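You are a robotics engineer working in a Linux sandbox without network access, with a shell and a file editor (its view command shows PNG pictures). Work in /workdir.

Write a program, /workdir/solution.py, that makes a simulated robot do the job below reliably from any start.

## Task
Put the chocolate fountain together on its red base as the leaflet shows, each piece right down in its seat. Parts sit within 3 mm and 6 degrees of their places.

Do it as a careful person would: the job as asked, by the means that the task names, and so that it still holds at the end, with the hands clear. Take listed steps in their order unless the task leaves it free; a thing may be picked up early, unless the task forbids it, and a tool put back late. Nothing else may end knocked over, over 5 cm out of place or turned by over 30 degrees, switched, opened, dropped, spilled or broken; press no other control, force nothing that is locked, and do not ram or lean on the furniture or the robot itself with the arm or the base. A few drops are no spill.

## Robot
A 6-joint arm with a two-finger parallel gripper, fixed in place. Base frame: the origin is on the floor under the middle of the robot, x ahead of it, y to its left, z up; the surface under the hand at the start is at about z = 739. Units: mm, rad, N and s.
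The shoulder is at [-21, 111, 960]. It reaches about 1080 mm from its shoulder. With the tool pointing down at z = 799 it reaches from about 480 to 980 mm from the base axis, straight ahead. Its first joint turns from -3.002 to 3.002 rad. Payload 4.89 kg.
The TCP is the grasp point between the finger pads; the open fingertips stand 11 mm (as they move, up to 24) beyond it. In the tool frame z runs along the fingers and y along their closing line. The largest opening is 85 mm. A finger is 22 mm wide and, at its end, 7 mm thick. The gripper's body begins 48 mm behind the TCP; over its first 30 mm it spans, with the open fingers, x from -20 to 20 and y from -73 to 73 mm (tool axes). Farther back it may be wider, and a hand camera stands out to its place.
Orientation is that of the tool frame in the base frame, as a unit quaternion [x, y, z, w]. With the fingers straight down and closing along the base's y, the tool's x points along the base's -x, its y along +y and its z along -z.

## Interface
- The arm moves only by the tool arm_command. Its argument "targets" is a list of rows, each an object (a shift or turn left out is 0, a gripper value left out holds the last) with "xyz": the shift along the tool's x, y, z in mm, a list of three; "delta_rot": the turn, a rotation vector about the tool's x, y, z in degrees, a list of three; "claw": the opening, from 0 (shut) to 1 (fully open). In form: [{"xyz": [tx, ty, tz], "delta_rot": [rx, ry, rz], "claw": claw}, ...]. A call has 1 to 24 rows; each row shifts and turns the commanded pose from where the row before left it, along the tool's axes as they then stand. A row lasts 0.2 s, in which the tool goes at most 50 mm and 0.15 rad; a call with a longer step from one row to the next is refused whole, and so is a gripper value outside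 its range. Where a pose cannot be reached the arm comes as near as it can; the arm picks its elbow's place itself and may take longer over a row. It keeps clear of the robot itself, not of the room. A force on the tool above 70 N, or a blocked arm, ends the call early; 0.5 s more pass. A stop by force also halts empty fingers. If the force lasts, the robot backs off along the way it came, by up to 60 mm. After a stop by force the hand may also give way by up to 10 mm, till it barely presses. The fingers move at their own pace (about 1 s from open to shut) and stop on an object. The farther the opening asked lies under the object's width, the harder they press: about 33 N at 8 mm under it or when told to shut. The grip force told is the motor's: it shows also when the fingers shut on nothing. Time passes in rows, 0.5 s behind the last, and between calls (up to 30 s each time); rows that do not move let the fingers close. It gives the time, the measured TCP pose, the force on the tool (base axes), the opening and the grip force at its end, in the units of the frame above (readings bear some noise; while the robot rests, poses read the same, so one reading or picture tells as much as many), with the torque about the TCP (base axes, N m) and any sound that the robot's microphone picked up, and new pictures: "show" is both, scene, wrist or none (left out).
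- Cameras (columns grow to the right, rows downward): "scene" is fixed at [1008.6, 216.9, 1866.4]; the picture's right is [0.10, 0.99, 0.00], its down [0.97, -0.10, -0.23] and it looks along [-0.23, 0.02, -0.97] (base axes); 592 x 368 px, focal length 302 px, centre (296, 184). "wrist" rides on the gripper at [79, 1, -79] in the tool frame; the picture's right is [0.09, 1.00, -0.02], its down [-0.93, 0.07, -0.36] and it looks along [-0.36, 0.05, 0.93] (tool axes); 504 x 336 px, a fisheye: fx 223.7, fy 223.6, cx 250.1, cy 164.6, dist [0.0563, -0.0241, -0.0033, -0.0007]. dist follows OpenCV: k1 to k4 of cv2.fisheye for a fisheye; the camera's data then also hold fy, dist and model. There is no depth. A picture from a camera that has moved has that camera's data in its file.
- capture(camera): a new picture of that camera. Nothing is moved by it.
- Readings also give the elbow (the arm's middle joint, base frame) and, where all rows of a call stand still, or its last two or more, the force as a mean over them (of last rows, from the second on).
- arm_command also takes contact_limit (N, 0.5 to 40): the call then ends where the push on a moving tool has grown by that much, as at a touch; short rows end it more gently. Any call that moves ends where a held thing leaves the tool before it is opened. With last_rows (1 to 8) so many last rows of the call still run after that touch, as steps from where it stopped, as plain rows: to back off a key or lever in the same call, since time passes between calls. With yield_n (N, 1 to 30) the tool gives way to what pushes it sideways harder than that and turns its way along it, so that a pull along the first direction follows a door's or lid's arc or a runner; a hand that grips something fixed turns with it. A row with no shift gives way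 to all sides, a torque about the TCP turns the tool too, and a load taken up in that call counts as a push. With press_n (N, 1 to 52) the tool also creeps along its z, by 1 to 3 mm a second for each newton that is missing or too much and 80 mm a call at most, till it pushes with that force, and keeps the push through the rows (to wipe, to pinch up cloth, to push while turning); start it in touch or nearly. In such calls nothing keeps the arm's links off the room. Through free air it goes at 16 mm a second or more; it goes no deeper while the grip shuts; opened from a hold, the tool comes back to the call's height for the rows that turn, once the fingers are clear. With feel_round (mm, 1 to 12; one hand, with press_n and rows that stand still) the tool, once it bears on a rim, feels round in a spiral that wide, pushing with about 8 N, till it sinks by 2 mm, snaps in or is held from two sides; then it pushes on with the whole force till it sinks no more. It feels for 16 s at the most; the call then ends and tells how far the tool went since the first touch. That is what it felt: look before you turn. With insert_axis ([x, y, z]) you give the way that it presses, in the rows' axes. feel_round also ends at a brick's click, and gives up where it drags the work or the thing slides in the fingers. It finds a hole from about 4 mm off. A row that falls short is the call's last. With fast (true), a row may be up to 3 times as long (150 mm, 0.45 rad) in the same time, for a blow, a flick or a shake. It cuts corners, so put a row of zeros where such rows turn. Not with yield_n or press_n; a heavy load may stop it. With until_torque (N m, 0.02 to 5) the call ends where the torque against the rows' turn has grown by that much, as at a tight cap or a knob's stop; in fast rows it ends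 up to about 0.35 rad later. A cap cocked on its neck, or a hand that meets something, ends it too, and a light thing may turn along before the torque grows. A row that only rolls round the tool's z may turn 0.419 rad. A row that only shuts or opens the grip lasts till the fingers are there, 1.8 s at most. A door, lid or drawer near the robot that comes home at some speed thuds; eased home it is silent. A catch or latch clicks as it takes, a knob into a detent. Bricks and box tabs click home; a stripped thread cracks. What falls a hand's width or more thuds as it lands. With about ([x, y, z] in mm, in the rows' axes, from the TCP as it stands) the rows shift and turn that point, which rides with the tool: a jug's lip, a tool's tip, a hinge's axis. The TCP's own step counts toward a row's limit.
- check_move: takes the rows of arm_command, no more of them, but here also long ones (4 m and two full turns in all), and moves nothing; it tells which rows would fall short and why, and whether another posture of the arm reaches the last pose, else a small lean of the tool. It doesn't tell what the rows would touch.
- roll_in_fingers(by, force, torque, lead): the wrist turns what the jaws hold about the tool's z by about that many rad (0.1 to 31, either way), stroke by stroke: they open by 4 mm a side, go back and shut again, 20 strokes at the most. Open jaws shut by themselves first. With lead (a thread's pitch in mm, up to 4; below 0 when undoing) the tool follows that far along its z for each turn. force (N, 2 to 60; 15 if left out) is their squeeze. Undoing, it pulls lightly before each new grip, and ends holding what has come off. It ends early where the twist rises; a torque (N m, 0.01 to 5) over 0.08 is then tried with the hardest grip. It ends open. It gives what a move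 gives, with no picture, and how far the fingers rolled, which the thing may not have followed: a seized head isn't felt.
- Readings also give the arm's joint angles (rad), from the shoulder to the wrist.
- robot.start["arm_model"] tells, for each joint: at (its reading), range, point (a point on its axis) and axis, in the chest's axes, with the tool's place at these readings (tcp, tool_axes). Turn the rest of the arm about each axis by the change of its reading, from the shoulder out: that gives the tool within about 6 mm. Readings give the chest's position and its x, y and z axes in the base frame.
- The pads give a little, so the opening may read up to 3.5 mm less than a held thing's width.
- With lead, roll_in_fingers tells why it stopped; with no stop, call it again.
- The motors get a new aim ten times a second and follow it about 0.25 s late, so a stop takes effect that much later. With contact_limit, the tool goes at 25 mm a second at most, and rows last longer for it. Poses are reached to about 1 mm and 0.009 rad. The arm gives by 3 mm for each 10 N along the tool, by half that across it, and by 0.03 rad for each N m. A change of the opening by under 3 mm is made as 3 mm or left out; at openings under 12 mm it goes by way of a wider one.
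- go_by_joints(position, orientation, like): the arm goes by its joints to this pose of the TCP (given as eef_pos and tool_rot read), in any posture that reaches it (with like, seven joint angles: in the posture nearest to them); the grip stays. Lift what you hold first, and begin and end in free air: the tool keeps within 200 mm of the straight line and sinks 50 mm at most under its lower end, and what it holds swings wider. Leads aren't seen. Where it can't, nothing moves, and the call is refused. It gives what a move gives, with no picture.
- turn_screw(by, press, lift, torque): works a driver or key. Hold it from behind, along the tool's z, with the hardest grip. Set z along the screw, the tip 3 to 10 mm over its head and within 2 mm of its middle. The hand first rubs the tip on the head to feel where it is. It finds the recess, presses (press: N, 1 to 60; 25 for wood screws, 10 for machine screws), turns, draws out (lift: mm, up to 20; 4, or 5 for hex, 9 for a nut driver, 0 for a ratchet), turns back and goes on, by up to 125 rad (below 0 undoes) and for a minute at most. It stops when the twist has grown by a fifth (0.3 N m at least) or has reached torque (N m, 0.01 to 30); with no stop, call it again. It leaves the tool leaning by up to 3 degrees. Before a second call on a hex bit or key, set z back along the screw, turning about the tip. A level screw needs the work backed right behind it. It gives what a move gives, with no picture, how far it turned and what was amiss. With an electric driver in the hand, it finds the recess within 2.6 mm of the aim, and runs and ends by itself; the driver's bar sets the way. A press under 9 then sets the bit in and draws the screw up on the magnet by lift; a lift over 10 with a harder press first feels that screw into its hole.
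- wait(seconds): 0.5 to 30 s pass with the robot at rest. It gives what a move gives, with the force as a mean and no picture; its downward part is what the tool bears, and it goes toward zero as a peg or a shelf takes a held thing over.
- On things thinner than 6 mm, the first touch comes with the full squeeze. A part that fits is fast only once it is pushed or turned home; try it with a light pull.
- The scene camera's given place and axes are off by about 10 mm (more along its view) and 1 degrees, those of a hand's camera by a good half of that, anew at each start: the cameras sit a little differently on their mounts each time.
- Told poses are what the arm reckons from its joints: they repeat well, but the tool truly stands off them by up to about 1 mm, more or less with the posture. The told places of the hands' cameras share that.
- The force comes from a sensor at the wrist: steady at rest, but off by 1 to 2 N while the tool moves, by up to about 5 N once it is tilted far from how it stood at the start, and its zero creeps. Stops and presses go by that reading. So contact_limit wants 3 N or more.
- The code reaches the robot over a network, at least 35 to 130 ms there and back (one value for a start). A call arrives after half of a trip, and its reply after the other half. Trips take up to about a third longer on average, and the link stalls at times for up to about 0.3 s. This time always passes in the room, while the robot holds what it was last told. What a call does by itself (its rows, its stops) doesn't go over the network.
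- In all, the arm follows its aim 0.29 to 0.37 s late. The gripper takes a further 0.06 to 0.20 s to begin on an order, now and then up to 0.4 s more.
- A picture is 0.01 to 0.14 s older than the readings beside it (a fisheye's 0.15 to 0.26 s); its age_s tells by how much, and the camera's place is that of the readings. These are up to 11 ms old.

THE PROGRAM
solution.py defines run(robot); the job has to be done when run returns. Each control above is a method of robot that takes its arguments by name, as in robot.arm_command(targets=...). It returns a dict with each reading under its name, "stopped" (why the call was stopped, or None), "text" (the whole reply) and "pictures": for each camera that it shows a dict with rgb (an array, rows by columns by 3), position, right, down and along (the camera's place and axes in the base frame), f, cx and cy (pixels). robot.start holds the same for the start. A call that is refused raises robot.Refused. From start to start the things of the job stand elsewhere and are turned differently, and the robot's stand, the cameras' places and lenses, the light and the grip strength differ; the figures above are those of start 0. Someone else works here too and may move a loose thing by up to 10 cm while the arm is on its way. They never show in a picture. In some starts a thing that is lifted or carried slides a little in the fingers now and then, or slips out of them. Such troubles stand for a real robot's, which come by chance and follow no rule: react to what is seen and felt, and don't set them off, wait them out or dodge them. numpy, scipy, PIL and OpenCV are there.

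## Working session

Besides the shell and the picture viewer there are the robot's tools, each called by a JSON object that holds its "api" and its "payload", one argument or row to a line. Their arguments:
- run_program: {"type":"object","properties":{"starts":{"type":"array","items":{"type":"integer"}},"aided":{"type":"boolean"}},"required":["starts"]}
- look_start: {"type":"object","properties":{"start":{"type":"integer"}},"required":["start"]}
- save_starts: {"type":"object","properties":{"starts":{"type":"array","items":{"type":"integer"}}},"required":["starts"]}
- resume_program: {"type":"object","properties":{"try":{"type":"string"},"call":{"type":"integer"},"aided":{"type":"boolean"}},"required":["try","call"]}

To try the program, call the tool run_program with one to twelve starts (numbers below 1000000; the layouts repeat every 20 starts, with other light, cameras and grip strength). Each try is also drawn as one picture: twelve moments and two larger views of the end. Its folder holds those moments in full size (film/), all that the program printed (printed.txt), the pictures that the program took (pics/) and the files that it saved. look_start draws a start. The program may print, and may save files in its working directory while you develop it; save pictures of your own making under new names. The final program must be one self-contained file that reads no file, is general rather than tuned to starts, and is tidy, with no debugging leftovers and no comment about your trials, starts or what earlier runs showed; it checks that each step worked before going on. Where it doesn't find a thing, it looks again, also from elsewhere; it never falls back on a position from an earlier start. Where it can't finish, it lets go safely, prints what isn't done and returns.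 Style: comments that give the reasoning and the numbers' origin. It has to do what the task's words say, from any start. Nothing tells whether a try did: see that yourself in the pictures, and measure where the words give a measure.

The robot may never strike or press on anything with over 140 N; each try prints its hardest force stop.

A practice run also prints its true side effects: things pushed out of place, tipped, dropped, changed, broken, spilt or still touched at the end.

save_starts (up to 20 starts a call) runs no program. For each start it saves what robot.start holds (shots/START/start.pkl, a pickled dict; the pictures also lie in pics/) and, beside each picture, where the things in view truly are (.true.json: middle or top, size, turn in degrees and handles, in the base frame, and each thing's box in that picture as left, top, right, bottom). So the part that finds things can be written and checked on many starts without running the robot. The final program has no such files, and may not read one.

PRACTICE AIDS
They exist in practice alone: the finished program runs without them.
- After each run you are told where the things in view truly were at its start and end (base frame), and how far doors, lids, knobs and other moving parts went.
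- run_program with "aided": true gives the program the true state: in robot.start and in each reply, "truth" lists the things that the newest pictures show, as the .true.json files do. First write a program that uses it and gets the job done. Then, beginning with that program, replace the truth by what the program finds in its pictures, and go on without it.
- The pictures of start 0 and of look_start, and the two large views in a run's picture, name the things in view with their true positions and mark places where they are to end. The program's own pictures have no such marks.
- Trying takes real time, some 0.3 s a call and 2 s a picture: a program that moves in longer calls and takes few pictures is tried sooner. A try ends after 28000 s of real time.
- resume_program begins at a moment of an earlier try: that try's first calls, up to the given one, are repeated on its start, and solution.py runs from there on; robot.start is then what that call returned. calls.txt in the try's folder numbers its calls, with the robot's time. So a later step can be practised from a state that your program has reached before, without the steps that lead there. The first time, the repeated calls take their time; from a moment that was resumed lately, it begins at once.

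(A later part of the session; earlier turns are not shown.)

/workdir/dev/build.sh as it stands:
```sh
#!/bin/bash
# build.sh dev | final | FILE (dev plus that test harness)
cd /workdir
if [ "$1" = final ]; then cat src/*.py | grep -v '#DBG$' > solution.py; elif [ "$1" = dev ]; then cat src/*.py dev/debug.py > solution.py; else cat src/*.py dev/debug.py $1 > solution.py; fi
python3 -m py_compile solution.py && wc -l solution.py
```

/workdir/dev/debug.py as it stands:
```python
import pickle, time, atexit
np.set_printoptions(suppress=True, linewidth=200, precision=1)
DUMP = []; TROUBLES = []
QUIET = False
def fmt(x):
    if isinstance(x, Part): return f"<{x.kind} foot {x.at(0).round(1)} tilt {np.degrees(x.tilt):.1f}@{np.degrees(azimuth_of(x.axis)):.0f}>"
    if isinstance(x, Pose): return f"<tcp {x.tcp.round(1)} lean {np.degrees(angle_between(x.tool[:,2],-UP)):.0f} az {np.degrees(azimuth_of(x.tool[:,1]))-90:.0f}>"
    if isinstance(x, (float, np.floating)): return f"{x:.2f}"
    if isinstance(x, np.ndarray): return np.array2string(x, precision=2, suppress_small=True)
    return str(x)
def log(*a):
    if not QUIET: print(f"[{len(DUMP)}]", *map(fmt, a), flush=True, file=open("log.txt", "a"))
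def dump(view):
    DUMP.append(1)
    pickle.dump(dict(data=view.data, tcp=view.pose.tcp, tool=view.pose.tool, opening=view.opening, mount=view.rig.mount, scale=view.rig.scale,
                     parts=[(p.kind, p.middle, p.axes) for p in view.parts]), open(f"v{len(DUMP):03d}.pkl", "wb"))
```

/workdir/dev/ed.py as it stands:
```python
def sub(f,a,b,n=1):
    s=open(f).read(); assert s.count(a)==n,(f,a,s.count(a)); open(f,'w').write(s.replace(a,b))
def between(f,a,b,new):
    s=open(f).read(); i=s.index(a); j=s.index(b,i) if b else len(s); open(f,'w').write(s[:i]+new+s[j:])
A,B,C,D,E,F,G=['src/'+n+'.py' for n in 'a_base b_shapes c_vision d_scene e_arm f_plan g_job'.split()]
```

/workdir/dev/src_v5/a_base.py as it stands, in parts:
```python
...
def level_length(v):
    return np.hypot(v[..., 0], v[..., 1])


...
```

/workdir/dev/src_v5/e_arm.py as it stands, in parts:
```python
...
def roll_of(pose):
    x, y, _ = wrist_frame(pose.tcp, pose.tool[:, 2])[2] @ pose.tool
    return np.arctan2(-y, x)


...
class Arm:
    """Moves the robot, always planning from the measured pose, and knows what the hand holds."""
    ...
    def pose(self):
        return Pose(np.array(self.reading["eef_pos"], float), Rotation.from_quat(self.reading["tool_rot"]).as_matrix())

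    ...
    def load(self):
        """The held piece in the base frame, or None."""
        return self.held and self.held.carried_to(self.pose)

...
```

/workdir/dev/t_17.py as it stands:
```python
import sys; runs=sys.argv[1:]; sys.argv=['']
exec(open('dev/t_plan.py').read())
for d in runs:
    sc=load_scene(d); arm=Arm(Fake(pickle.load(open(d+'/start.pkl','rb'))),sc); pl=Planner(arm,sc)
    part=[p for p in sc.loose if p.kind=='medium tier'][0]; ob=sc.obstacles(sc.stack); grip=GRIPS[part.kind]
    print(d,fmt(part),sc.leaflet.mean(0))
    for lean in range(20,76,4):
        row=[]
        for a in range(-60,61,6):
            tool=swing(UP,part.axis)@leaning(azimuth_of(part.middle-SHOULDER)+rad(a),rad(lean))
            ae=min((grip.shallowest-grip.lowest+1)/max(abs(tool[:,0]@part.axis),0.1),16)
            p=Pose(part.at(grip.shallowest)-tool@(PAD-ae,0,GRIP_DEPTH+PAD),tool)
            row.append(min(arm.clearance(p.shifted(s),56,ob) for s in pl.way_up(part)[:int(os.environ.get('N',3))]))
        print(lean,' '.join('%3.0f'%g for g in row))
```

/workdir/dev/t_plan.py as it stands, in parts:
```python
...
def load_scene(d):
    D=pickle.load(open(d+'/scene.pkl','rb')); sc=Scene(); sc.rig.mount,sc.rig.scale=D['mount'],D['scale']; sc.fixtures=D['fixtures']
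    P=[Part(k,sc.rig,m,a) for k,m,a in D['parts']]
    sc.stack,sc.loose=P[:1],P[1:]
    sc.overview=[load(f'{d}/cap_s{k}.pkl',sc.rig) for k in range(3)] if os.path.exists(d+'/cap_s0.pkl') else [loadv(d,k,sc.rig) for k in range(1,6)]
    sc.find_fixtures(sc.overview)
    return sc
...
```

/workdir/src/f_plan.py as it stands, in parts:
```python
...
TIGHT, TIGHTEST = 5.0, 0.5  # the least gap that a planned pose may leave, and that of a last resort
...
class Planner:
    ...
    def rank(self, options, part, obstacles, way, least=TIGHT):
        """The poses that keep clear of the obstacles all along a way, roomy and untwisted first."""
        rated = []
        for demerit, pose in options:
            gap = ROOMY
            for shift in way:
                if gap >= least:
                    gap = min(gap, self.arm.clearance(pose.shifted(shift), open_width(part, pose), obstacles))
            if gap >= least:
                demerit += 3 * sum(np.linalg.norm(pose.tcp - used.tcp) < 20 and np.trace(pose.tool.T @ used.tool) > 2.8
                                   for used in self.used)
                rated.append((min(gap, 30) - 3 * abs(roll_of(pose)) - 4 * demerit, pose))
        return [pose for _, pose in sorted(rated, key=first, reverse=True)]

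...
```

```bash
cd /workdir && python3 - <<'P'
exec(open('dev/ed.py').read())
sub(F,"""                demerit += 3 * sum(np.linalg.norm(pose.tcp - used.tcp) < 20 and np.trace(pose.tool.T @ used.tool) > 2.8
                                   for used in self.used)
                rated.append((min(gap, 30) - 3 * abs(roll_of(pose)) - 4 * demerit, pose))
""","""                failures = sum(np.linalg.norm(pose.tcp - used.tcp) < 20 and np.trace(pose.tool.T @ used.tool) > 2.8
                               for used in self.used)
                demerit += 3 * failures + 10 * max(TIGHT - gap, 0)
                rated.append((min(gap, 30) - 3 * abs(roll_of(pose)) - 4 * demerit, pose))
""")
P
cat > dev/tight.py <<'P'

# dev only: a column that drags on the auger counts as stuck
_creep = Arm.creep
def creep(self, goal, step=5.0, force=5.0):
    if self.held and self.held.kind == "column piece" and level_length(self.load.middle - self.scene.foot) < 10 and step > 2:
        force = min(force, 6)
    return _creep(self, goal, step, force)
Arm.creep = creep
P
dev/build.sh dev && cat dev/t_plan.py | head -60; ls -d runs/*start17 runs/*start37 runs/*start57 runs/*start77 runs/*start97
```

```text
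1608 solution.py
exec(open('dev/common.py').read())
class Fake:
    def __init__(s,st): s.start=st
def setpose(arm,p,op): arm.reading=dict(eef_pos=p.tcp,tool_rot=Rotation.from_matrix(p.tool).as_quat(),grip_width=op)
def load_scene(d):
    D=pickle.load(open(d+'/scene.pkl','rb')); sc=Scene(); sc.rig.mount,sc.rig.scale=D['mount'],D['scale']; sc.fixtures=D['fixtures']
    P=[Part(k,sc.rig,m,a) for k,m,a in D['parts']]
    sc.stack,sc.loose=P[:1],P[1:]
    sc.overview=[load(f'{d}/cap_s{k}.pkl',sc.rig) for k in range(3)] if os.path.exists(d+'/cap_s0.pkl') else [loadv(d,k,sc.rig) for k in range(1,6)]
    sc.find_fixtures(sc.overview)
    return sc
for d in sys.argv[1:]:
    sc=load_scene(d); arm=Arm(Fake(pickle.load(open(d+'/start.pkl','rb'))),sc); pl=Planner(arm,sc); out=[]; t0=time.time()
    while len(sc.stack)<10:
        kind=STEPS[len(sc.stack)][0]
        f=pl.next_piece(sc.stack,sc.loose); sh=pl.shifting((p,sc.stack) for p in pl.choices(sc.stack,sc.loose)) if not f else pl.shifting(pl.stranded()) if kind=='auger' else None
        if sh:
            p,ls,g=sh; sc.loose.remove(p); q=pl.resting(squared(p.in_hand(g)),sc.loose,ls,g.tcp); c=arm.clearance(g,open_width(p,g),sc.obstacles(sc.parts)); sc.loose.append(squared(p.in_hand(g)).carried_to(q)); out.append(f"SHIFT {fmt(p)} {fmt(g)} c{c:.0f} {fmt(sc.loose[-1])}"); continue
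        if not f: out.append(kind+' NONE'); break
        part,g=f; sc.loose.remove(part)
        ob=sc.obstacles(sc.parts); held=part.in_hand(g); s=pl.seating(held,sc.stack,sc.loose)
        rel=lambda g:(np.degrees(azimuth_of(g.tool[:,1])-azimuth_of(g.tcp))-90+180)%360-180
        txt=f"{kind[:3]} r{level_length(part.middle):.0f} {np.degrees(np.arccos(-held.axis[2])):.0f} c{arm.clearance(g,open_width(part,g),ob):.0f}>{arm.clearance(s,open_width(part,g),ob):.0f}"
        try:
            az=azimuth_of(part.middle); top=raised(Pose(heading(az)*np.clip(level_length(part.middle),600,770),leaning(az,rad(-14))),HIGH)
            arm.held=None; sc.loose.append(part); arm.route(top,40); setpose(arm,top,56); r=arm.route(g.shifted(pl.way_up(part)[2]),40); sc.loose.remove(part)
            setpose(arm,g.shifted(pl.way_up(part)[2]),36); arm.held=held; h=s.shifted(UP*hover_height(sc.stack)); away=(arm.pose.tcp-s.tcp)*(1,1,0); b=s.shifted(sc.foot-seat_on(sc.stack).at(0)+UP*LIFT+unit(away)*min(level_length(away),220))
            if arm.clearance(b,36,sc.obstacles(sc.parts),held)>20: r=arm.route(b,25); txt+=f" low{max(p.tcp[2] for p in r)-b.tcp[2]:.0f}"; setpose(arm,b,36)
            r=arm.route(h,25); txt+=f" n{len(r)}"
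        except Trouble as e:
            txt+=' NOROUTE'
            if part in sc.loose: sc.loose.remove(part)
        setpose(arm,s.shifted(-45*s.tool[:,2]),56)
        out.append(txt)
        sc.stack.append(seat_on(sc.stack))
    print(d[-2:],round(time.time()-t0),' | '.join(out))
runs/016_start17
runs/017_start37
runs/020_start57
runs/022_start77
runs/024_start97
```

```bash
cd /workdir && python3 dev/t_plan.py runs/017_start37 runs/020_start57 runs/022_start77 runs/024_start97 | tr '|' '\n' | grep -E "SHIFT|NO"; python3 dev/t_17.py runs/024_start97; grep -h "leaflet" runs/0{16_start17,17_start37,20_start57,22_start77}/*.txt | head; cat dev/t_slab.py
```

```text
37 0 basin NONE
 SHIFT <medium tier foot [862.6 661.7 750.4] tilt 7.4@38> <tcp [852.8 653.4 798. ] lean 43 az 39> c4 <medium tier foot [753.7 455.3 757. ] tilt 0.0@66> 
 SHIFT <medium tier foot [865.8 660.2 750.9] tilt 7.7@30> <tcp [856.6 651.3 798.6] lean 42 az 39> c5 <medium tier foot [755.8 454.4 757.1] tilt 0.0@98> 
 SHIFT <medium tier foot [864.9 661.4 750.1] tilt 7.9@42> <tcp [854.3 653.1 796.8] lean 48 az 39> c3 <medium tier foot [753.  451.6 767.9] tilt 12.0@60> 
runs/024_start97 <medium tier foot [864.9 661.4 750.1] tilt 7.9@42> [459.17 542.11 874.94]
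20  -1  -1  -1  -1  -1  -1  -1  -1  -1  -1  -1  -1  -1  -1  -1  -1  -1  -1  -1  -1  -1
24  -1  -1  -1  -1  -1  -1  -1  -1  -1  -1  -1  -1  -1  -1  -1  -1  -1  -1  -1  -1  -1
28  -1  -1  -1  -1  -1  -1  -1  -1  -1  -1  -1  -1  -1  -1  -1  -1  -1  -1  -1  -1  -1
32  -1  -1  -1  -1  -1  -1  -1  -1  -1  -1  -1  -1  -1  -1  -1  -1  -1  -1  -1  -1  -1
36  -1  -1  -1  -1  -1  -1  -1  -1  -1  -1  -1  -1  -1  -1  -1  -1  -1  -1  -1  -1  -1
40  -1  -1  -1  -1  -1  -1  -1  -1  -1  -1  -1  -1  -1  -1  -1  -1  -1  -1  -1  -1  -1
44  -1  -1  -1  -1  -1  -1  -1  -1 -10  -6  -5  -7 -12 -20  -1  -1  -1  -1  -1  -1  -1
48  -1  -1  -1  -1  -1  -1  -1 -10  -4   0   1  -1  -5 -13 -24  -1  -1  -1  -1  -1  -1
52  -1  -1  -1  -1  -1  -1 -13  -7  -1   3   4   2  -2 -10 -21 -33  -1  -1  -1  -1  -1
56  -1  -1  -1  -1  -1 -27 -16  -7  -1   2   3   1  -3 -11 -21 -33  -1  -1  -1  -1  -1
60  -1  -1  -1  -1  -1 -32 -14  -1  -1  -1  -1  -1  -1  -1 -11 -25 -39  -1  -1  -1  -1
64  -1  -1  -1  -1  -1 -37 -19  -2  -1  -1  -1  -1  -1  -7 -18 -31 -41  -1  -1  -1  -1
68  -1  -1  -1  -1  -1 -43 -25  -7  -2  -1  -1  -1  -7 -15 -26 -38 -38  -1  -1  -1  -1
72  -1  -1  -1  -1  -1 -37 -19  -1  -1  -1  -1  -1  -1  -1 -11 -28 -42  -1  -1  -1  -1
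import sys; args=sys.argv[1:]; sys.argv=['']
exec(open('dev/t_plan.py').read())
def slabs(p,L):
    forward=p.tool[:,2]; centre,hinge,back=wrist_frame(p.tcp,forward); wrist=centre+WRIST_LINK*back; end=wrist-WRIST_ASIDE*hinge
    span,along=np.linalg.norm(end-SHOULDER),unit(end-SHOULDER); bend=np.arccos((UPPER_ARM**2+span**2-FOREARM**2)/(2*UPPER_ARM*span))
    elbow=SHOULDER+UPPER_ARM*(np.cos(bend)*along+np.sin(bend)*np.cross(along,hinge))
    y=(L-elbow)@hinge; Q=L-y[:,None]*hinge; out=f'span {span:.0f} hf {hinge@forward:.2f} roll {roll_of(p):.2f} elbow z {elbow[2]:.0f}'
    for name,a,b,lo,hi in (('upper',elbow,SHOULDER,60,210),('fore',elbow,end,-60,70)):
        t=np.clip((Q-a)@unit(b-a),0,400); dist=np.linalg.norm(Q-a-t[:,None]*unit(b-a),axis=1)+1e3*((y<lo)|(y>hi)); i=dist.argmin()
        out+=f' | {name} d {dist[i]:.0f} t {t[i]:.0f} y {y[i]:.0f}'
    return out
for d,ns in (('runs/023_start83',range(166,179)),('runs/022_start77',range(79,84)),('runs/020_start57',range(79,95)),('runs/022_start71',range(25,29)),('runs/022_start80',(99,100))):
    sc=load_scene(d)
    for n in ns:
        D=pickle.load(open(f'{d}/v{n:03d}.pkl','rb')); print(d[-2:],n,slabs(Pose(D['tcp'],D['tool']),sc.leaflet))
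```

```bash
cd /workdir && cat > dev/t_l2.py <<'P'
import sys; runs=sys.argv[1:]; sys.argv=['']
exec(open('dev/t_plan.py').read())
for d in runs:
    sc=load_scene(d); L=sc.leaflet; top=L[L[:,2]>L[:,2].max()-1]
    print(d,L.mean(0),'top ends',top[0],top[-1])
P
python3 dev/t_l2.py runs/024*; cat dev/t_leafmove.py; sed -n 1,3p runs/024_start97/calls.txt | cut -c1-300; ls runs/024_start97 | grep -v pkl
```

```text
runs/024_start91 [602.91 229.81 868.84] top ends [ 481.18   39.31 1000.04] [ 577.01  454.39 1000.04]
runs/024_start92 [275.21 636.69 877.96] top ends [ 242.8   412.96 1009.17] [ 159.08  830.65 1009.17]
runs/024_start94 [427.01 245.02 872.93] top ends [ 317.14   47.45 1004.13] [ 387.45  467.6  1004.13]
runs/024_start95 [458.83 322.03 865.36] top ends [403.85 102.75 996.57] [363.02 526.79 996.57]
runs/024_start96 [414.09 369.85 871.26] top ends [ 337.72  157.07 1002.46] [ 338.96  583.07 1002.46]
runs/024_start97 [459.17 542.11 874.94] top ends [ 411.87  321.04 1006.14] [ 356.26  743.4  1006.14]
runs/024_start98 [289.95 563.51 861.06] top ends [260.79 339.33 992.26] [171.01 755.76 992.26]
runs/024_start99 [403.23 469.51 868.55] top ends [331.83 255.01 999.76] [323.16 680.92 999.76]
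import sys; args=sys.argv[1:]; sys.argv=['']
exec(open('dev/t_plan.py').read())
d=args[0]; sc=load_scene(d); L=sc.leaflet; c=L.mean(0); u,s,vt=np.linalg.svd(L-c,full_matrices=False); a,b=vt[0]*np.sign(vt[0][1]),vt[1]*np.sign(vt[1][2])
g=c+np.arange(-200,200,1.)[None,:,None]*a+np.arange(-130,130,1.)[:,None,None]*b
ref=[]
for f in sorted(glob.glob(d+'/v*.pkl')):
    n=int(f[-7:-4]); D=pickle.load(open(f,'rb'))
    if D['tcp'][2]<1080: continue
    v=loadv(d,n,sc.rig)
    if v.shows(g[::10,::10]).mean()<0.9 or np.linalg.norm(v.eye-c)>480: continue
    im=cv2.remap(v.rgb.mean(-1),v.project(g).astype(np.float32),None,cv2.INTER_LINEAR); im=im-cv2.GaussianBlur(im,(0,0),10)
    r=[x for x in ref if np.linalg.norm(x[1]-v.eye)<25]
    if r:
        m=cv2.matchTemplate(im,r[0][2][20:-20,20:-20],cv2.TM_CCOEFF_NORMED); _,sc_,_,loc=cv2.minMaxLoc(m); print(n,'vs',r[0][0],np.array(loc)-20,round(sc_,2),end=' | ')
    else: ref.append((n,v.eye,im))
1 0.9 s arm_command
2 1.0 s capture
3 2.6 s arm_command
calls.txt
film
film.png
log.txt
pics
printed.txt
solution.py
```

```bash
cd /workdir && dev/build.sh dev/tight.py
```

```text
1616 solution.py
```

{"api": "run_program", "payload": {
  "starts": [100,101,102,103,104,105]
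}}

```text
start 100: the program ran to its end; ended at 1047 s after 762 calls; force stops 0; side effects: none; picture: runs/025_start100/film.png
truly, at the start (base frame, mm): fountain motor base middle [770.0, 209.0, 790.0], turned -177.0 degrees; fountain basin middle [682.0, -114.0, 769.0], turned 31.0 degrees; fountain auger middle [601.0, 177.0, 833.0], turned 19.0 degrees; column piece middle [734.0, 62.0, 771.0], turned 12.0 degrees; large fountain tier middle [602.0, 426.0, 768.0], turned -30.0 degrees; column piece middle [822.0, 545.0, 771.0], turned 36.0 degrees; medium fountain tier middle [917.0, 377.0, 757.0], turned -24.0 degrees; column piece middle [811.0, -167.0, 771.0], turned -106.0 degrees; small fountain tier middle [620.0, 240.0, 768.0], turned 123.0 degrees; fountain crown middle [823.0, 8.0, 765.0], turned -6.0 degrees; chocolate fountain leaflet middle [446.0, 471.0, 872.0], turned 89.0 degrees
truly, at the end (base frame, mm): fountain motor base middle [770.0, 209.0, 790.0], turned -177.0 degrees; fountain basin middle [770.0, 209.0, 825.0], turned 58.0 degrees; large fountain tier middle [770.0, 209.0, 865.0], turned -114.0 degrees; medium fountain tier middle [770.0, 209.0, 916.0], turned 26.0 degrees; column piece middle [770.0, 210.0, 945.0], turned -123.0 degrees; small fountain tier middle [770.0, 210.0, 967.0], turned 116.0 degrees; fountain crown middle [771.0, 210.0, 990.0], turned 27.0 degrees; teal parts board middle [710.0, 153.0, 752.0], turned 90.0 degrees; chocolate fountain leaflet middle [446.0, 471.0, 872.0], turned 89.0 degrees; teal t-shirt middle [446.0, -43.0, 772.0], its own corners (two of the hem, then the upper outer ends) [[420.0, -33.0, 773.0], [442.0, -78.0, 740.0], [471.0, 18.0, 740.0], [496.0,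 -155.0, 740.0]], the middle of its top edge [495.0, -65.0, 741.0], 18% lying open
Trouble: the column piece cannot be seated as it is held.
Trouble: the column piece does not go into its seat.
Trouble: the crown slipped out of the fingers.
Trouble: the crown does not lie as it was seen before.
The fountain is put together; each piece was felt and seen to sit in its seat.

start 101: the program ran to its end; ended at 1171 s after 787 calls; force stops 0; side effects: none; picture: runs/025_start101/film.png
truly, at the start (base frame, mm): fountain motor base middle [754.0, 208.0, 796.0], turned -164.0 degrees; fountain basin middle [666.0, -197.0, 774.0], turned 28.0 degrees; fountain auger middle [581.0, 118.0, 839.0], turned 78.0 degrees; column piece middle [729.0, 26.0, 776.0], turned -145.0 degrees; large fountain tier middle [603.0, 415.0, 773.0], turned 118.0 degrees; column piece middle [871.0, 479.0, 764.0], turned -118.0 degrees; medium fountain tier middle [831.0, 328.0, 773.0], turned 63.0 degrees; column piece middle [794.0, -85.0, 776.0], turned 136.0 degrees; small fountain tier middle [588.0, -22.0, 773.0], turned -28.0 degrees; fountain crown middle [806.0, -253.0, 770.0], turned -116.0 degrees; chocolate fountain leaflet middle [427.0, 467.0, 875.0], turned 86.0 degrees
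truly, at the end (base frame, mm): fountain motor base middle [754.0, 208.0, 796.0], turned -164.0 degrees; fountain basin middle [754.0, 208.0, 832.0], turned 77.0 degrees; fountain auger middle [751.0, 205.0, 927.0], turned -59.0 degrees; column piece middle [753.0, 208.0, 871.0], turned 1.0 degrees; large fountain tier middle [754.0, 208.0, 841.0], turned -117.0 degrees; column piece middle [879.0, 398.0, 764.0], turned -120.0 degrees; medium fountain tier middle [831.0, 328.0, 773.0], turned 63.0 degrees; column piece middle [794.0, -85.0, 776.0], turned 136.0 degrees; small fountain tier middle [588.0, -22.0, 773.0], turned -28.0 degrees; fountain crown middle [806.0, -253.0, 770.0], turned -116.0 degrees; chocolate fountain leaflet middle [427.0, 467.0, 875.0], turned 86.0 degrees
truly, parts that move: heated airer key slides from 0 (shut) to 2 (open) mm: -0 at the start, -0 to -0 on the way, -0 at the end
Trouble: the column piece does not lie as it was seen before.
Trouble: the column piece does not go into its seat.
Trouble: the hand touched something on its way to the large tier.
Trouble: the large tier does not lie as it was seen before.
Trouble: the large tier does not go into its seat.
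Trouble: the large tier is not to be seen.
Trouble: the large tier is not to be seen.
Trouble: the large tier is not to be seen.
Not put on: large tier, column piece, medium tier, column piece, small tier, crown

start 102: the program ran to its end; ended at 688 s after 509 calls; force stops 0; side effects: none; picture: runs/025_start102/film.png
truly, at the start (base frame, mm): fountain motor base middle [804.0, 48.0, 800.0], turned 67.0 degrees; fountain basin middle [689.0, -329.0, 778.0], turned 180.0 degrees; fountain auger middle [645.0, 78.0, 842.0], turned -12.0 degrees; column piece middle [758.0, -143.0, 780.0], turned -178.0 degrees; large fountain tier middle [719.0, 218.0, 777.0], turned 36.0 degrees; column piece middle [960.0, 440.0, 769.0], turned -128.0 degrees; medium fountain tier middle [886.0, 276.0, 777.0], turned 22.0 degrees; column piece middle [879.0, -256.0, 769.0], turned -119.0 degrees; small fountain tier middle [618.0, -194.0, 777.0], turned -145.0 degrees; fountain crown middle [881.0, -167.0, 763.0], turned -102.0 degrees; chocolate fountain leaflet middle [545.0, 403.0, 881.0], turned 75.0 degrees
truly, at the end (base frame, mm): fountain motor base middle [804.0, 48.0, 800.0], turned 67.0 degrees; fountain basin middle [805.0, 48.0, 835.0], turned -149.0 degrees; fountain auger middle [804.0, 48.0, 908.0], turned 10.0 degrees; column piece middle [810.0, 49.0, 995.0], turned 125.0 degrees; large fountain tier middle [803.0, 48.0, 876.0], turned 127.0 degrees; medium fountain tier middle [886.0, 276.0, 777.0], turned 22.0 degrees; column piece middle [879.0, -256.0, 769.0], turned -119.0 degrees; small fountain tier middle [618.0, -194.0, 777.0], turned -145.0 degrees; fountain crown middle [881.0, -167.0, 763.0], turned -102.0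 degrees; teal parts board middle [748.0, 41.0, 761.0], turned 79.0 degrees
Trouble: the column piece does not go into its seat.
Trouble: the column piece is not right down in its seat.
Trouble: the column piece is not right down in its seat.
Trouble: the column piece is not right down in its seat.
Not put on: column piece, medium tier, column piece, small tier, crown

start 103: the program ran to its end; ended at 1086 s after 808 calls; force stops 0; side effects: none; picture: runs/025_start103/film.png
truly, at the start (base frame, mm): fountain motor base middle [806.0, -108.0, 798.0], turned -109.0 degrees; fountain basin middle [631.0, -406.0, 776.0], turned 36.0 degrees; fountain auger middle [652.0, -92.0, 840.0], turned -14.0 degrees; column piece middle [770.0, -224.0, 778.0], turned -91.0 degrees; large fountain tier middle [759.0, 227.0, 775.0], turned 164.0 degrees; column piece middle [917.0, 199.0, 778.0], turned -137.0 degrees; medium fountain tier middle [930.0, 55.0, 773.0], turned -15.0 degrees; column piece middle [880.0, -352.0, 767.0], turned -166.0 degrees; small fountain tier middle [620.0, -239.0, 775.0], turned 122.0 degrees; fountain crown middle [783.0, -575.0, 761.0], turned -31.0 degrees; teal t-shirt middle [440.0, -287.0, 780.0], its own corners (two of the hem, then the upper outer ends) [[416.0, -271.0, 780.0], [428.0, -320.0, 748.0], [477.0, -233.0, 748.0], [464.0, -407.0, 748.0]], the middle of its top edge [483.0, -319.0, 748.0], 18% lying open; chocolate fountain leaflet middle [537.0, 174.0, 879.0], turned 76.0 degrees; teal parts board middle [745.0, -125.0, 759.0], turned 78.0 degrees
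truly, at the end (base frame, mm): fountain motor base middle [805.0, -108.0, 798.0], turned -109.0 degrees; fountain basin middle [804.0, -107.0, 832.0], turned 88.0 degrees; large fountain tier middle [804.0, -107.0, 872.0], turned 73.0 degrees; medium fountain tier middle [805.0, -107.0, 923.0], turned 5.0 degrees; column piece middle [805.0, -107.0, 952.0], turned -166.0 degrees; small fountain tier middle [805.0, -107.0, 974.0], turned -56.0 degrees; fountain crown middle [805.0, -107.0, 997.0], turned 14.0 degrees; teal parts board middle [745.0, -125.0, 759.0], turned 78.0 degrees; chocolate fountain leaflet middle [537.0, 174.0, 879.0], turned 76.0 degrees; teal t-shirt middle [440.0, -287.0, 780.0], its own corners (two of the hem, then the upper outer ends) [[416.0, -271.0, 780.0], [428.0, -320.0, 748.0], [477.0, -233.0, 748.0], [464.0, -407.0, 748.0]], the middle of its top edge [483.0, -319.0, 748.0], 18% lying open
Trouble: the column piece does not go into its seat.
Trouble: the column piece is not right down in its seat.
Trouble: the column piece does not go into its seat.
The fountain is put together; each piece was felt and seen to sit in its seat.

start 104: the program ran to its end; ended at 1387 s after 1064 calls; force stops 0; side effects: none; picture: runs/025_start104/film.png
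truly, at the start (base frame, mm): fountain motor base middle [670.0, -126.0, 792.0], turned 148.0 degrees; fountain basin middle [541.0, -418.0, 771.0], turned 125.0 degrees; fountain auger middle [531.0, -103.0, 834.0], turned 135.0 degrees; column piece middle [667.0, -279.0, 772.0], turned -99.0 degrees; large fountain tier middle [629.0, 105.0, 770.0], turned -19.0 degrees; column piece middle [869.0, 282.0, 759.0], turned 162.0 degrees; medium fountain tier middle [843.0, 48.0, 766.0], turned 153.0 degrees; column piece middle [746.0, -360.0, 761.0], turned 171.0 degrees; small fountain tier middle [522.0, -254.0, 770.0], turned 35.0 degrees; fountain crown middle [697.0, -579.0, 756.0], turned -61.0 degrees; chocolate fountain leaflet middle [453.0, 242.0, 873.0], turned 76.0 degrees
truly, at the end (base frame, mm): fountain motor base middle [669.0, -125.0, 792.0], turned 148.0 degrees; fountain basin middle [669.0, -126.0, 827.0], turned 151.0 degrees; large fountain tier middle [668.0, -126.0, 867.0], turned 60.0 degrees; medium fountain tier middle [669.0, -125.0, 918.0], turned 173.0 degrees; column piece middle [668.0, -125.0, 947.0], turned 139.0 degrees; small fountain tier middle [668.0, -125.0, 969.0], turned -83.0 degrees; fountain crown middle [668.0, -125.0, 993.0], turned -14.0 degrees; teal parts board middle [635.0, -143.0, 753.0], turned 76.0 degrees; chocolate fountain leaflet middle [453.0, 242.0, 873.0], turned 76.0 degrees; teal t-shirt middle [324.0, -285.0, 774.0], its own corners (two of the hem, then the upper outer ends) [[301.0, -269.0, 774.0], [312.0, -318.0, 742.0], [363.0, -232.0, 742.0], [347.0, -406.0, 742.0]], the middle of its top edge [367.0, -318.0, 742.0], 18% lying open
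Trouble: the column piece does not go into its seat.
Trouble: the column piece is not right down in its seat.
Trouble: the column piece is not right down in its seat.
Trouble: the column piece does not go into its seat.
Trouble: the column piece does not go into its seat.
The fountain is put together; each piece was felt and seen to sit in its seat.

start 105: the program ran to its end; ended at 1714 s after 1068 calls; force stops 0; side effects: child tee was pushed out of place; picture: runs/025_start105/film.png
truly, at the start (base frame, mm): fountain motor base middle [751.0, -104.0, 795.0], turned 88.0 degrees; fountain basin middle [649.0, -426.0, 773.0], turned 39.0 degrees; fountain auger middle [622.0, -56.0, 838.0], turned 131.0 degrees; column piece middle [766.0, -231.0, 775.0], turned 36.0 degrees; large fountain tier middle [743.0, 235.0, 772.0], turned -108.0 degrees; column piece middle [853.0, 269.0, 775.0], turned -144.0 degrees; medium fountain tier middle [952.0, 53.0, 761.0], turned -150.0 degrees; column piece middle [869.0, -287.0, 764.0], turned 142.0 degrees; small fountain tier middle [654.0, -227.0, 772.0], turned 30.0 degrees; fountain crown middle [883.0, -395.0, 758.0], turned -123.0 degrees; teal t-shirt middle [432.0, -240.0, 776.0], its own corners (two of the hem, then the upper outer ends) [[409.0, -224.0, 776.0], [420.0, -273.0, 744.0], [470.0, -186.0, 744.0], [457.0, -360.0, 744.0]], the middle of its top edge [475.0, -272.0, 744.0], 18% lying open
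truly, at the end (base frame, mm): fountain motor base middle [751.0, -105.0, 795.0], turned 88.0 degrees; fountain basin middle [751.0, -104.0, 830.0], turned 102.0 degrees; fountain auger middle [785.0, -89.0, 861.0], turned -95.0 degrees; large fountain tier middle [743.0, 235.0, 772.0], turned -108.0 degrees; column piece middle [698.0, -107.0, 849.0], turned -2.0 degrees; medium fountain tier middle [952.0, 53.0, 761.0], turned -150.0 degrees; column piece middle [869.0, -287.0, 764.0], turned 142.0 degrees; small fountain tier middle [691.0, -365.0, 772.0], turned -131.0 degrees; fountain crown middle [883.0, -395.0, 758.0], turned -123.0 degrees; chocolate fountain leaflet middle [535.0, 227.0, 876.0], turned 79.0 degrees
Trouble: the column piece does not go into its seat.
Trouble: the column piece is not right down in its seat.
Trouble: the column piece is not right down in its seat.
Trouble: the auger does not lie as it was seen before.
Trouble: the auger does not lie as it was seen before.
Trouble: the column piece does not lie as it was seen before.
Trouble: the auger does not lie as it was seen before.
Trouble: the auger is not right down in its seat.
Trouble: the fountain is not to be seen.
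Trouble: the fountain is not to be seen.
Trouble: the fountain is not to be seen.
Not put on: auger, column piece, large tier, column piece, medium tier, column piece, small tier, crown
```

```bash
cd /workdir; for s in 100 102 103 104; do echo == $s; grep -E "pushed|TROUBLE|SEATED\? col|released <col" runs/025_start$s/log.txt | cut -c1-190; done
```

```text
== 100
[42] TROUBLE the column piece cannot be seated as it is held
[45]   released <column piece foot [749.7 388.6 751.4] tilt 0.2@136> -> 0.83 <column piece foot [749.3 389.1 751.6] tilt 0.3@-65>
[68]   released <column piece foot [769.  210.7 968.9] tilt 0.3@102> -> 0.85 <column piece foot [769.5 208.8 967.8] tilt 1.1@-22>
[68]  pushed [-0.64  0.46 -1.76] 39.80
[70]   released <column piece foot [769.4 209.  824.7] tilt 0.0@0> -> 0.55 <column piece foot [767.8 209.2 824.5] tilt 1.5@-25>
[70] SEATED? column piece [-1.61  0.21 -0.25] [-1.13 -0.02 -0.25] 1.52 t 372.00
[97]   released <column piece foot [770.2 209.2 969.1] tilt 0.1@148> -> 0.86 <column piece foot [769.3 209.  967.1] tilt 0.3@105>
[97]  pushed [-0.13 -0.78 -2.05] 38.70
[99]   released <column piece foot [768.8 208.6 875.2] tilt 0.0@0> -> 0.74 <column piece foot [769.5 209.2 874.7] tilt 1.3@19>
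[99] SEATED? column piece [ 0.75  0.6  -0.52] [ 1.2   0.75 -0.53] 1.34 t 523.70
[145] TROUBLE the column piece does not go into its seat
[147]   released <column piece foot [771.8 207.3 972.1] tilt 0.5@-138> -> 0.85 <column piece foot [770.1 209.6 971.9] tilt 1.0@137>
[156]  pushed [ 0.76 -2.34 -4.29] 50.20
[158]   released <column piece foot [769.7 209.1 926. ] tilt 0.0@0> -> 0.69 <column piece foot [769.  209.4 925.6] tilt 0.9@20>
[158] SEATED? column piece [-0.71  0.34 -0.39] [-0.43  0.45 -0.39] 0.86 t 791.90
[176] TROUBLE the crown slipped out of the fingers
[186] TROUBLE the crown does not lie as it was seen before
== 102
[52]   released <column piece foot [802.8  46.4 979.9] tilt 0.1@-137> -> 0.85 <column piece foot [804.   48.7 979.8] tilt 1.1@46>
[52]  pushed [-0.29 -1.7  -5.65] 31.50
[54]   released <column piece foot [804.2  48.1 834. ] tilt 0.0@0> -> 0.67 <column piece foot [807.9  47.9 832.5] tilt 1.1@167>
[54] SEATED? column piece [ 3.8  -0.17 -1.47] [ 3.4  -0.08 -1.48] 1.12 t 285.80
[100] TROUBLE the column piece does not go into its seat
[102]   released <column piece foot [807.9  45.8 983.7] tilt 0.3@167> -> 0.86 <column piece foot [804.9  49.6 983.2] tilt 1.4@89>
[111]  pushed [ 0.79 -1.17 86.87] 3.70
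[113]   released <column piece foot [805.1  47.8 884.5] tilt 0.0@0> -> 0.05 <column piece foot [809.4  46.  884.3] tilt 1.8@-152>
[113] TROUBLE the column piece is not right down in its seat
[122]  pushed [-0.39 -0.14 90.69] 3.50
[124]   released <column piece foot [805.1  47.8 884.5] tilt 0.0@0> -> 0.22 <column piece foot [804.2  50.7 876.6] tilt 4.4@122>
[124] TROUBLE the column piece is not right down in its seat
[133]  pushed [ -0.55   0.23 -17.75] -0.90
[135]   released <column piece foot [805.1  47.8 884.5] tilt 0.0@0> -> -0.02 <column piece foot [808.4  44.4 882.6] tilt 3.2@154>
[135] TROUBLE the column piece is not right down in its seat
== 103
[51]   released <column piece foot [ 804.3 -108.2  976.4] tilt 0.3@128> -> 0.84 <column piece foot [ 805.1 -107.8  975.2] tilt 1.2@16>
[51]  pushed [-0.37 -1.22 -4.49] 33.50
[53]   released <column piece foot [ 805.4 -108.1  831.9] tilt 0.0@0> -> 0.73 <column piece foot [ 805.5 -108.5  831.4] tilt 0.7@-19>
[53] SEATED? column piece [ 0.18 -0.38 -0.58] [ 0.4  -0.46 -0.58] 0.67 t 291.90
[99] TROUBLE the column piece does not go into its seat
[101]   released <column piece foot [ 807.1 -110.5  980. ] tilt 0.2@-105> -> 0.85 <column piece foot [ 806.9 -106.6  979.9] tilt 1.3@70>
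[110]  pushed [-0.97  1.27 54.22] 32.40
[112]   released <column piece foot [ 805.5 -108.6  882.1] tilt 0.0@0> -> 0.14 <column piece foot [ 810.3 -112.1  887.2] tilt 3.3@-156>
[112] TROUBLE the column piece is not right down in its seat
[121]  pushed [-1.16 -2.29 -2.95] 43.50
[123]   released <column piece foot [ 804.  -108.1  882.1] tilt 0.0@0> -> 0.80 <column piece foot [ 804.2 -107.3  881.8] tilt 0.7@3>
[123] SEATED? column piece [ 0.21  0.84 -0.32] [ 0.44  0.85 -0.33] 0.65 t 644.60
[169] TROUBLE the column piece does not go into its seat
[171]   released <column piece foot [ 806.8 -109.9  979.4] tilt 0.2@-110> -> 0.85 <column piece foot [ 804.8 -107.3  979.2] tilt 0.9@128>
[180]  pushed [ 0.23 -1.8  -3.2 ] 50.00
[182]   released <column piece foot [ 804.6 -107.7  932.8] tilt 0.0@0> -> 0.79 <column piece foot [ 803.7 -107.   932.7] tilt 0.9@6>
[182] SEATED? column piece [-0.82  0.74 -0.04] [-0.49  0.78 -0.04] 0.92 t 914.10
== 104
[32]   released <column piece foot [748.9 174.7 770.9] tilt 90.2@0> -> 0.85 <column piece foot [748.6 173.5 771.2] tilt 90.9@0>
[76] TROUBLE the column piece does not go into its seat
[78]   released <column piece foot [ 672.4 -127.5  971.2] tilt 0.3@129> -> 0.87 <column piece foot [ 670.  -124.9  971.3] tilt 2.3@158>
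[87]  pushed [  0.91  -0.99 137.31] 2.20
[89]   released <column piece foot [ 670.3 -125.4  826. ] tilt 0.0@0> -> 0.09 <column piece foot [ 675.6 -122.8  828.9] tilt 3.6@104>
[89] TROUBLE the column piece is not right down in its seat
[98]  pushed [  2.05  -2.07 113.53] 2.70
[100]   released <column piece foot [ 670.3 -125.4  826. ] tilt 0.0@0> -> 0.19 <column piece foot [ 667.5 -124.7  817.6] tilt 4.5@-22>
[100] TROUBLE the column piece is not right down in its seat
[129]  pushed [ 2.98 -0.02 -3.04] 49.60
[131]   released <column piece foot [ 670.3 -125.4  826. ] tilt 0.0@0> -> 0.68 <column piece foot [ 670.4 -126.3  824.7] tilt 0.8@110>
[131] SEATED? column piece [ 0.16 -0.94 -1.32] [ 0.06 -0.65 -1.32] 0.85 t 679.50
[177] TROUBLE the column piece does not go into its seat
[179]   released <column piece foot [ 671.2 -128.1  974. ] tilt 0.2@68> -> 0.84 <column piece foot [ 668.9 -123.5  973.7] tilt 1.7@84>
[188]  pushed [ 1.3  -1.22 -2.56] 42.20
[190]   released <column piece foot [ 668.8 -125.8  876.5] tilt 0.0@0> -> 0.81 <column piece foot [ 668.2 -123.3  875.9] tilt 0.4@38>
[190] SEATED? column piece [-0.63  2.42 -0.62] [-0.51  2.51 -0.62] 0.42 t 963.00
[236] TROUBLE the column piece does not go into its seat
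[238]   released <column piece foot [ 670.5 -125.6  973.3] tilt 0.1@-178> -> 0.85 <column piece foot [ 669.5 -124.9  973.1] tilt 0.4@70>
[247]  pushed [-0.14 -0.   -8.5 ] 43.30
[249]   released <column piece foot [ 668.2 -124.1  927.2] tilt 0.0@0> -> 0.74 <column piece foot [ 668.3 -124.9  926.8] tilt 0.6@20>
[249] SEATED? column piece [ 0.13 -0.74 -0.35] [ 0.32 -0.67 -0.35] 0.57 t 1230.00
```

```bash
cd /workdir && for s in 101 105; do echo == $s; grep -E "pick|pushed|TROUBLE|SEATED\?|released <col|stock <(col|aug)" runs/025_start$s/log.txt | cut -c1-170 | head -48; done
```

```text
== 101
[12] pick <basin foot [ 666.4 -197.4  754.1] tilt 0.8@92> <tcp [ 662.1 -194.1  787.8] lean 25 az -33> gap 40.51
[23] SEATED? basin [-0.03  0.46  0.02] [-0.05  0.46  0.02] 0.04 t 133.70
[24] pick <auger foot [580.7 118.2 749. ] tilt 0.1@-41> <tcp [572.9 118.3 876.4] lean 42 az -2> gap 60
[39] SEATED? auger [-0.81 -0.09  1.08] [-1.33 -0.26  1.08] 0.37 t 220.70
[40] pick <column piece foot [871.8 478.9 742.1] tilt 1.4@82> <tcp [864.2 481.9 780.4] lean 42 az -14> gap 27.51
[42] TROUBLE the column piece does not lie as it was seen before
[50]   stock <column piece foot [879.2 397.7 743.5] tilt 1.5@-30>
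[50]   stock <column piece foot [729.3  25.6 753.9] tilt 0.9@137>
[50]   stock <column piece foot [795.1 -86.4 753.6] tilt 1.5@124>
[51] pick <column piece foot [729.3  25.6 753.9] tilt 0.9@137> <tcp [727.1  18.2 792.3] lean 42 az 77> gap 31.55
[82] TROUBLE the column piece does not go into its seat
[84]   released <column piece foot [756.2 206.2 983.1] tilt 0.3@-114> -> 0.87 <column piece foot [753.5 209.2 982.8] tilt 1.2@93>
[92]   stock <column piece foot [879.2 397.7 743.5] tilt 1.5@-30>
[92]   stock <column piece foot [795.1 -86.4 753.6] tilt 1.5@124>
[92]   stock <column piece foot [753.5 209.2 982.8] tilt 1.2@93>
[93]  pushed [-0.06  0.21 -7.15] 40.50
[95]   released <column piece foot [754.  207.9 830.8] tilt 0.0@0> -> 0.41 <column piece foot [750.8 205.6 831.4] tilt 2.8@92>
[95] SEATED? column piece [-3.21 -2.35  0.62] [-3.24 -1.31  0.59] 2.83 t 491.20
[104]   stock <column piece foot [879.2 397.7 743.5] tilt 1.5@-30>
[104]   stock <column piece foot [795.6 -87.1 753.3] tilt 3.7@123>
[104] pick <large tier foot [603.6 415.  754.6] tilt 0.1@-64> <tcp [604.6 407.  801.7] lean 42 az -263> gap 41.85
[105] TROUBLE the hand touched something on its way to the large tier
[113]   stock <column piece foot [879.2 397.7 743.5] tilt 1.5@-30>
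[113]   stock <column piece foot [795.6 -87.1 753.3] tilt 3.7@123>
[114] pick <large tier foot [602.9 414.7 754.9] tilt 0.1@-164> <tcp [601.7 422.6 802. ] lean 42 az -83> gap 37.61
[115] TROUBLE the large tier does not lie as it was seen before
[123]   stock <column piece foot [879.2 397.7 743.5] tilt 1.5@-30>
[123]   stock <column piece foot [795.6 -87.1 753.3] tilt 3.7@123>
[124] pick <large tier foot [608.7 404.5 754.3] tilt 0.2@9> <tcp [612.1 411.8 801.4] lean 42 az -114> gap 60
[157] TROUBLE the large tier does not go into its seat
[178]   stock <column piece foot [879.2 397.7 743.5] tilt 1.5@-30>
[178]   stock <column piece foot [794.9 -86.  753.7] tilt 1.5@137>
[178] TROUBLE the large tier is not to be seen
[197]   stock <column piece foot [879.2 397.7 743.5] tilt 1.5@-30>
[197]   stock <column piece foot [794.9 -86.  753.7] tilt 1.5@137>
[197] TROUBLE the large tier is not to be seen
[216]   stock <column piece foot [880.3 397.2 741.3] tilt 3.2@33>
[216]   stock <column piece foot [794.7 -86.1 754.1] tilt 1.9@122>
[216] TROUBLE the large tier is not to be seen
== 105
[12] pick <basin foot [ 649.5 -426.   753.9] tilt 0.8@111> <tcp [ 646.2 -421.6  787.4] lean 26 az -51> gap 34.55
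[23] SEATED? basin [-0.49  0.32  0.73] [-0.5   0.3   0.73] 0.06 t 131.80
[24] pick <auger foot [622.1 -55.5 754. ] tilt 0.1@47> <tcp [614.3 -56.6 879.2] lean 42 az 9> gap 28.92
[35] SEATED? auger [ 1.61 -0.54 -1.29] [ 0.6  -0.45 -1.3 ] 0.70 t 191.00
[36] pick <column piece foot [854.1 269.4 753.3] tilt 3.5@67> <tcp [851.4 264.3 791.8] lean 39 az 64> gap 25.37
[67] TROUBLE the column piece does not go into its seat
[69]   released <column piece foot [ 753.6 -105.7  976.5] tilt 0.2@117> -> 0.79 <column piece foot [ 751.7 -104.6  976.6] tilt 0.6@103>
[77]   stock <column piece foot [ 869.9 -286.8  742.2] tilt 2.0@-37>
[77]   stock <column piece foot [ 767.1 -231.6  753.8] tilt 1.7@138>
[77]   stock <column piece foot [ 751.7 -104.6  976.6] tilt 0.6@103>
[78]  pushed [ -1.5    0.87 139.03] 3.50
[80]   released <column piece foot [ 751.1 -103.7  829.7] tilt 0.0@0> -> 0.08 <column piece foot [ 751.8 -101.4  826.2] tilt 7.5@-92>
[80] TROUBLE the column piece is not right down in its seat
[88]   stock <column piece foot [ 869.9 -286.8  742.2] tilt 2.0@-37>
[88]   stock <column piece foot [ 767.1 -231.6  753.8] tilt 1.7@138>
[88]   stock <column piece foot [742.6 -96.  971.7] tilt 17.6@148>
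[89] pick <column piece foot [742.6 -96.  971.7] tilt 17.6@148> <tcp [ 729.3  -83.  1005.8] lean 58 az -61> gap 24.11
[100]   released <column piece foot [ 751.6 -103.9  958.9] tilt 0.4@9> -> 0.04 <column piece foot [ 748.7 -100.9  957.9] tilt 1.2@-78>
[100] TROUBLE the column piece is not right down in its seat
[119]   stock <column piece foot [ 869.9 -286.8  742.2] tilt 2.0@-37>
[119]   stock <column piece foot [ 766.7 -231.   752.9] tilt 3.6@-15>
[119]   stock <auger foot [ 818.2 -100.8  884.5] tilt 137.9@11>
[119]   stock <column piece foot [966.3 -71.8 762.4] tilt 80.2@-172>
[120] pick <auger foot [ 818.2 -100.8  884.5] tilt 137.9@11> <tcp [833.6 -95.  888.3] lean 21 az 22> gap 9.36
[148]   stock <column piece foot [ 869.3 -286.9  742.5] tilt 5.5@-26>
[148]   stock <column piece foot [ 766.7 -231.   752.9] tilt 3.6@-15>
[148]   stock <auger foot [ 665.2 -403.8  764.7] tilt 88.0@18>
[148]   stock <column piece foot [ 807.7 -358.   765.8] tilt 95.5@3>
[148] pick <column piece foot [ 807.7 -358.   765.8] tilt 95.5@3> <tcp [ 833.3 -356.5  775.3] lean 5 az 3> gap 11.98
[156]   released <column piece foot [ 561.1 -387.4  772.9] tilt 90.3@-60> -> 0.64 <column piece foot [ 561.4 -387.8  773.5] tilt 91.7@-59>
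[165]   stock <column piece foot [ 869.3 -286.9  742.5] tilt 5.5@-26>
[165]   stock <column piece foot [ 766.7 -231.   752.9] tilt 3.6@-15>
[165]   stock <auger foot [ 464.  -290.3  771.7] tilt 88.7@-45>
[165]   stock <column piece foot [ 561.4 -387.8  773.5] tilt 91.7@-59>
[165] pick <auger foot [ 464.  -290.3  771.7] tilt 88.7@-45> <tcp [ 551.9 -379.1  791. ] lean 47 az -45> gap 6.03
[167] TROUBLE the auger does not lie as it was seen before
[175]   stock <column piece foot [ 869.3 -286.9  742.5] tilt 5.5@-26>
[175]   stock <column piece foot [ 766.7 -231.   752.9] tilt 3.6@-15>
[175]   stock <column piece foot [ 561.4 -387.8  773.5] tilt 91.7@-59>
[175]   stock <auger foot [ 578.8 -406.3  776.1] tilt 91.6@135>
[176] pick <small tier foot [ 654.8 -226.6  753.6] tilt 0.4@-68> <tcp [ 652.1 -234.4  800.2] lean 42 az 69> gap 37.75
[185] pick <column piece foot [ 561.4 -387.8  773.5] tilt 91.7@-59> <tcp [ 580.9 -420.8  780.4] lean 50 az -59> gap 9.88
[193]   released <column piece foot [ 590.3 -283.3  761.4] tilt 39.9@-0> -> 0.46 <column piece foot [ 591.6 -285.9  760.8] tilt 44.1@3>
[202]   stock <column piece foot [ 869.3 -286.9  742.5] tilt 5.5@-26>
[202]   stock <column piece foot [ 766.7 -231.   752.9] tilt 3.6@-15>
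[202]   stock <column piece foot [ 591.6 -285.9  760.8] tilt 44.1@3>
[202]   stock <auger foot [ 617.9 -299.4  767. ] tilt 91.8@153>
[202] pick <auger foot [ 617.9 -299.4  767. ] tilt 91.8@153> <tcp [ 572.1 -275.7  782.6] lean 2 az -207> gap 3.54
```

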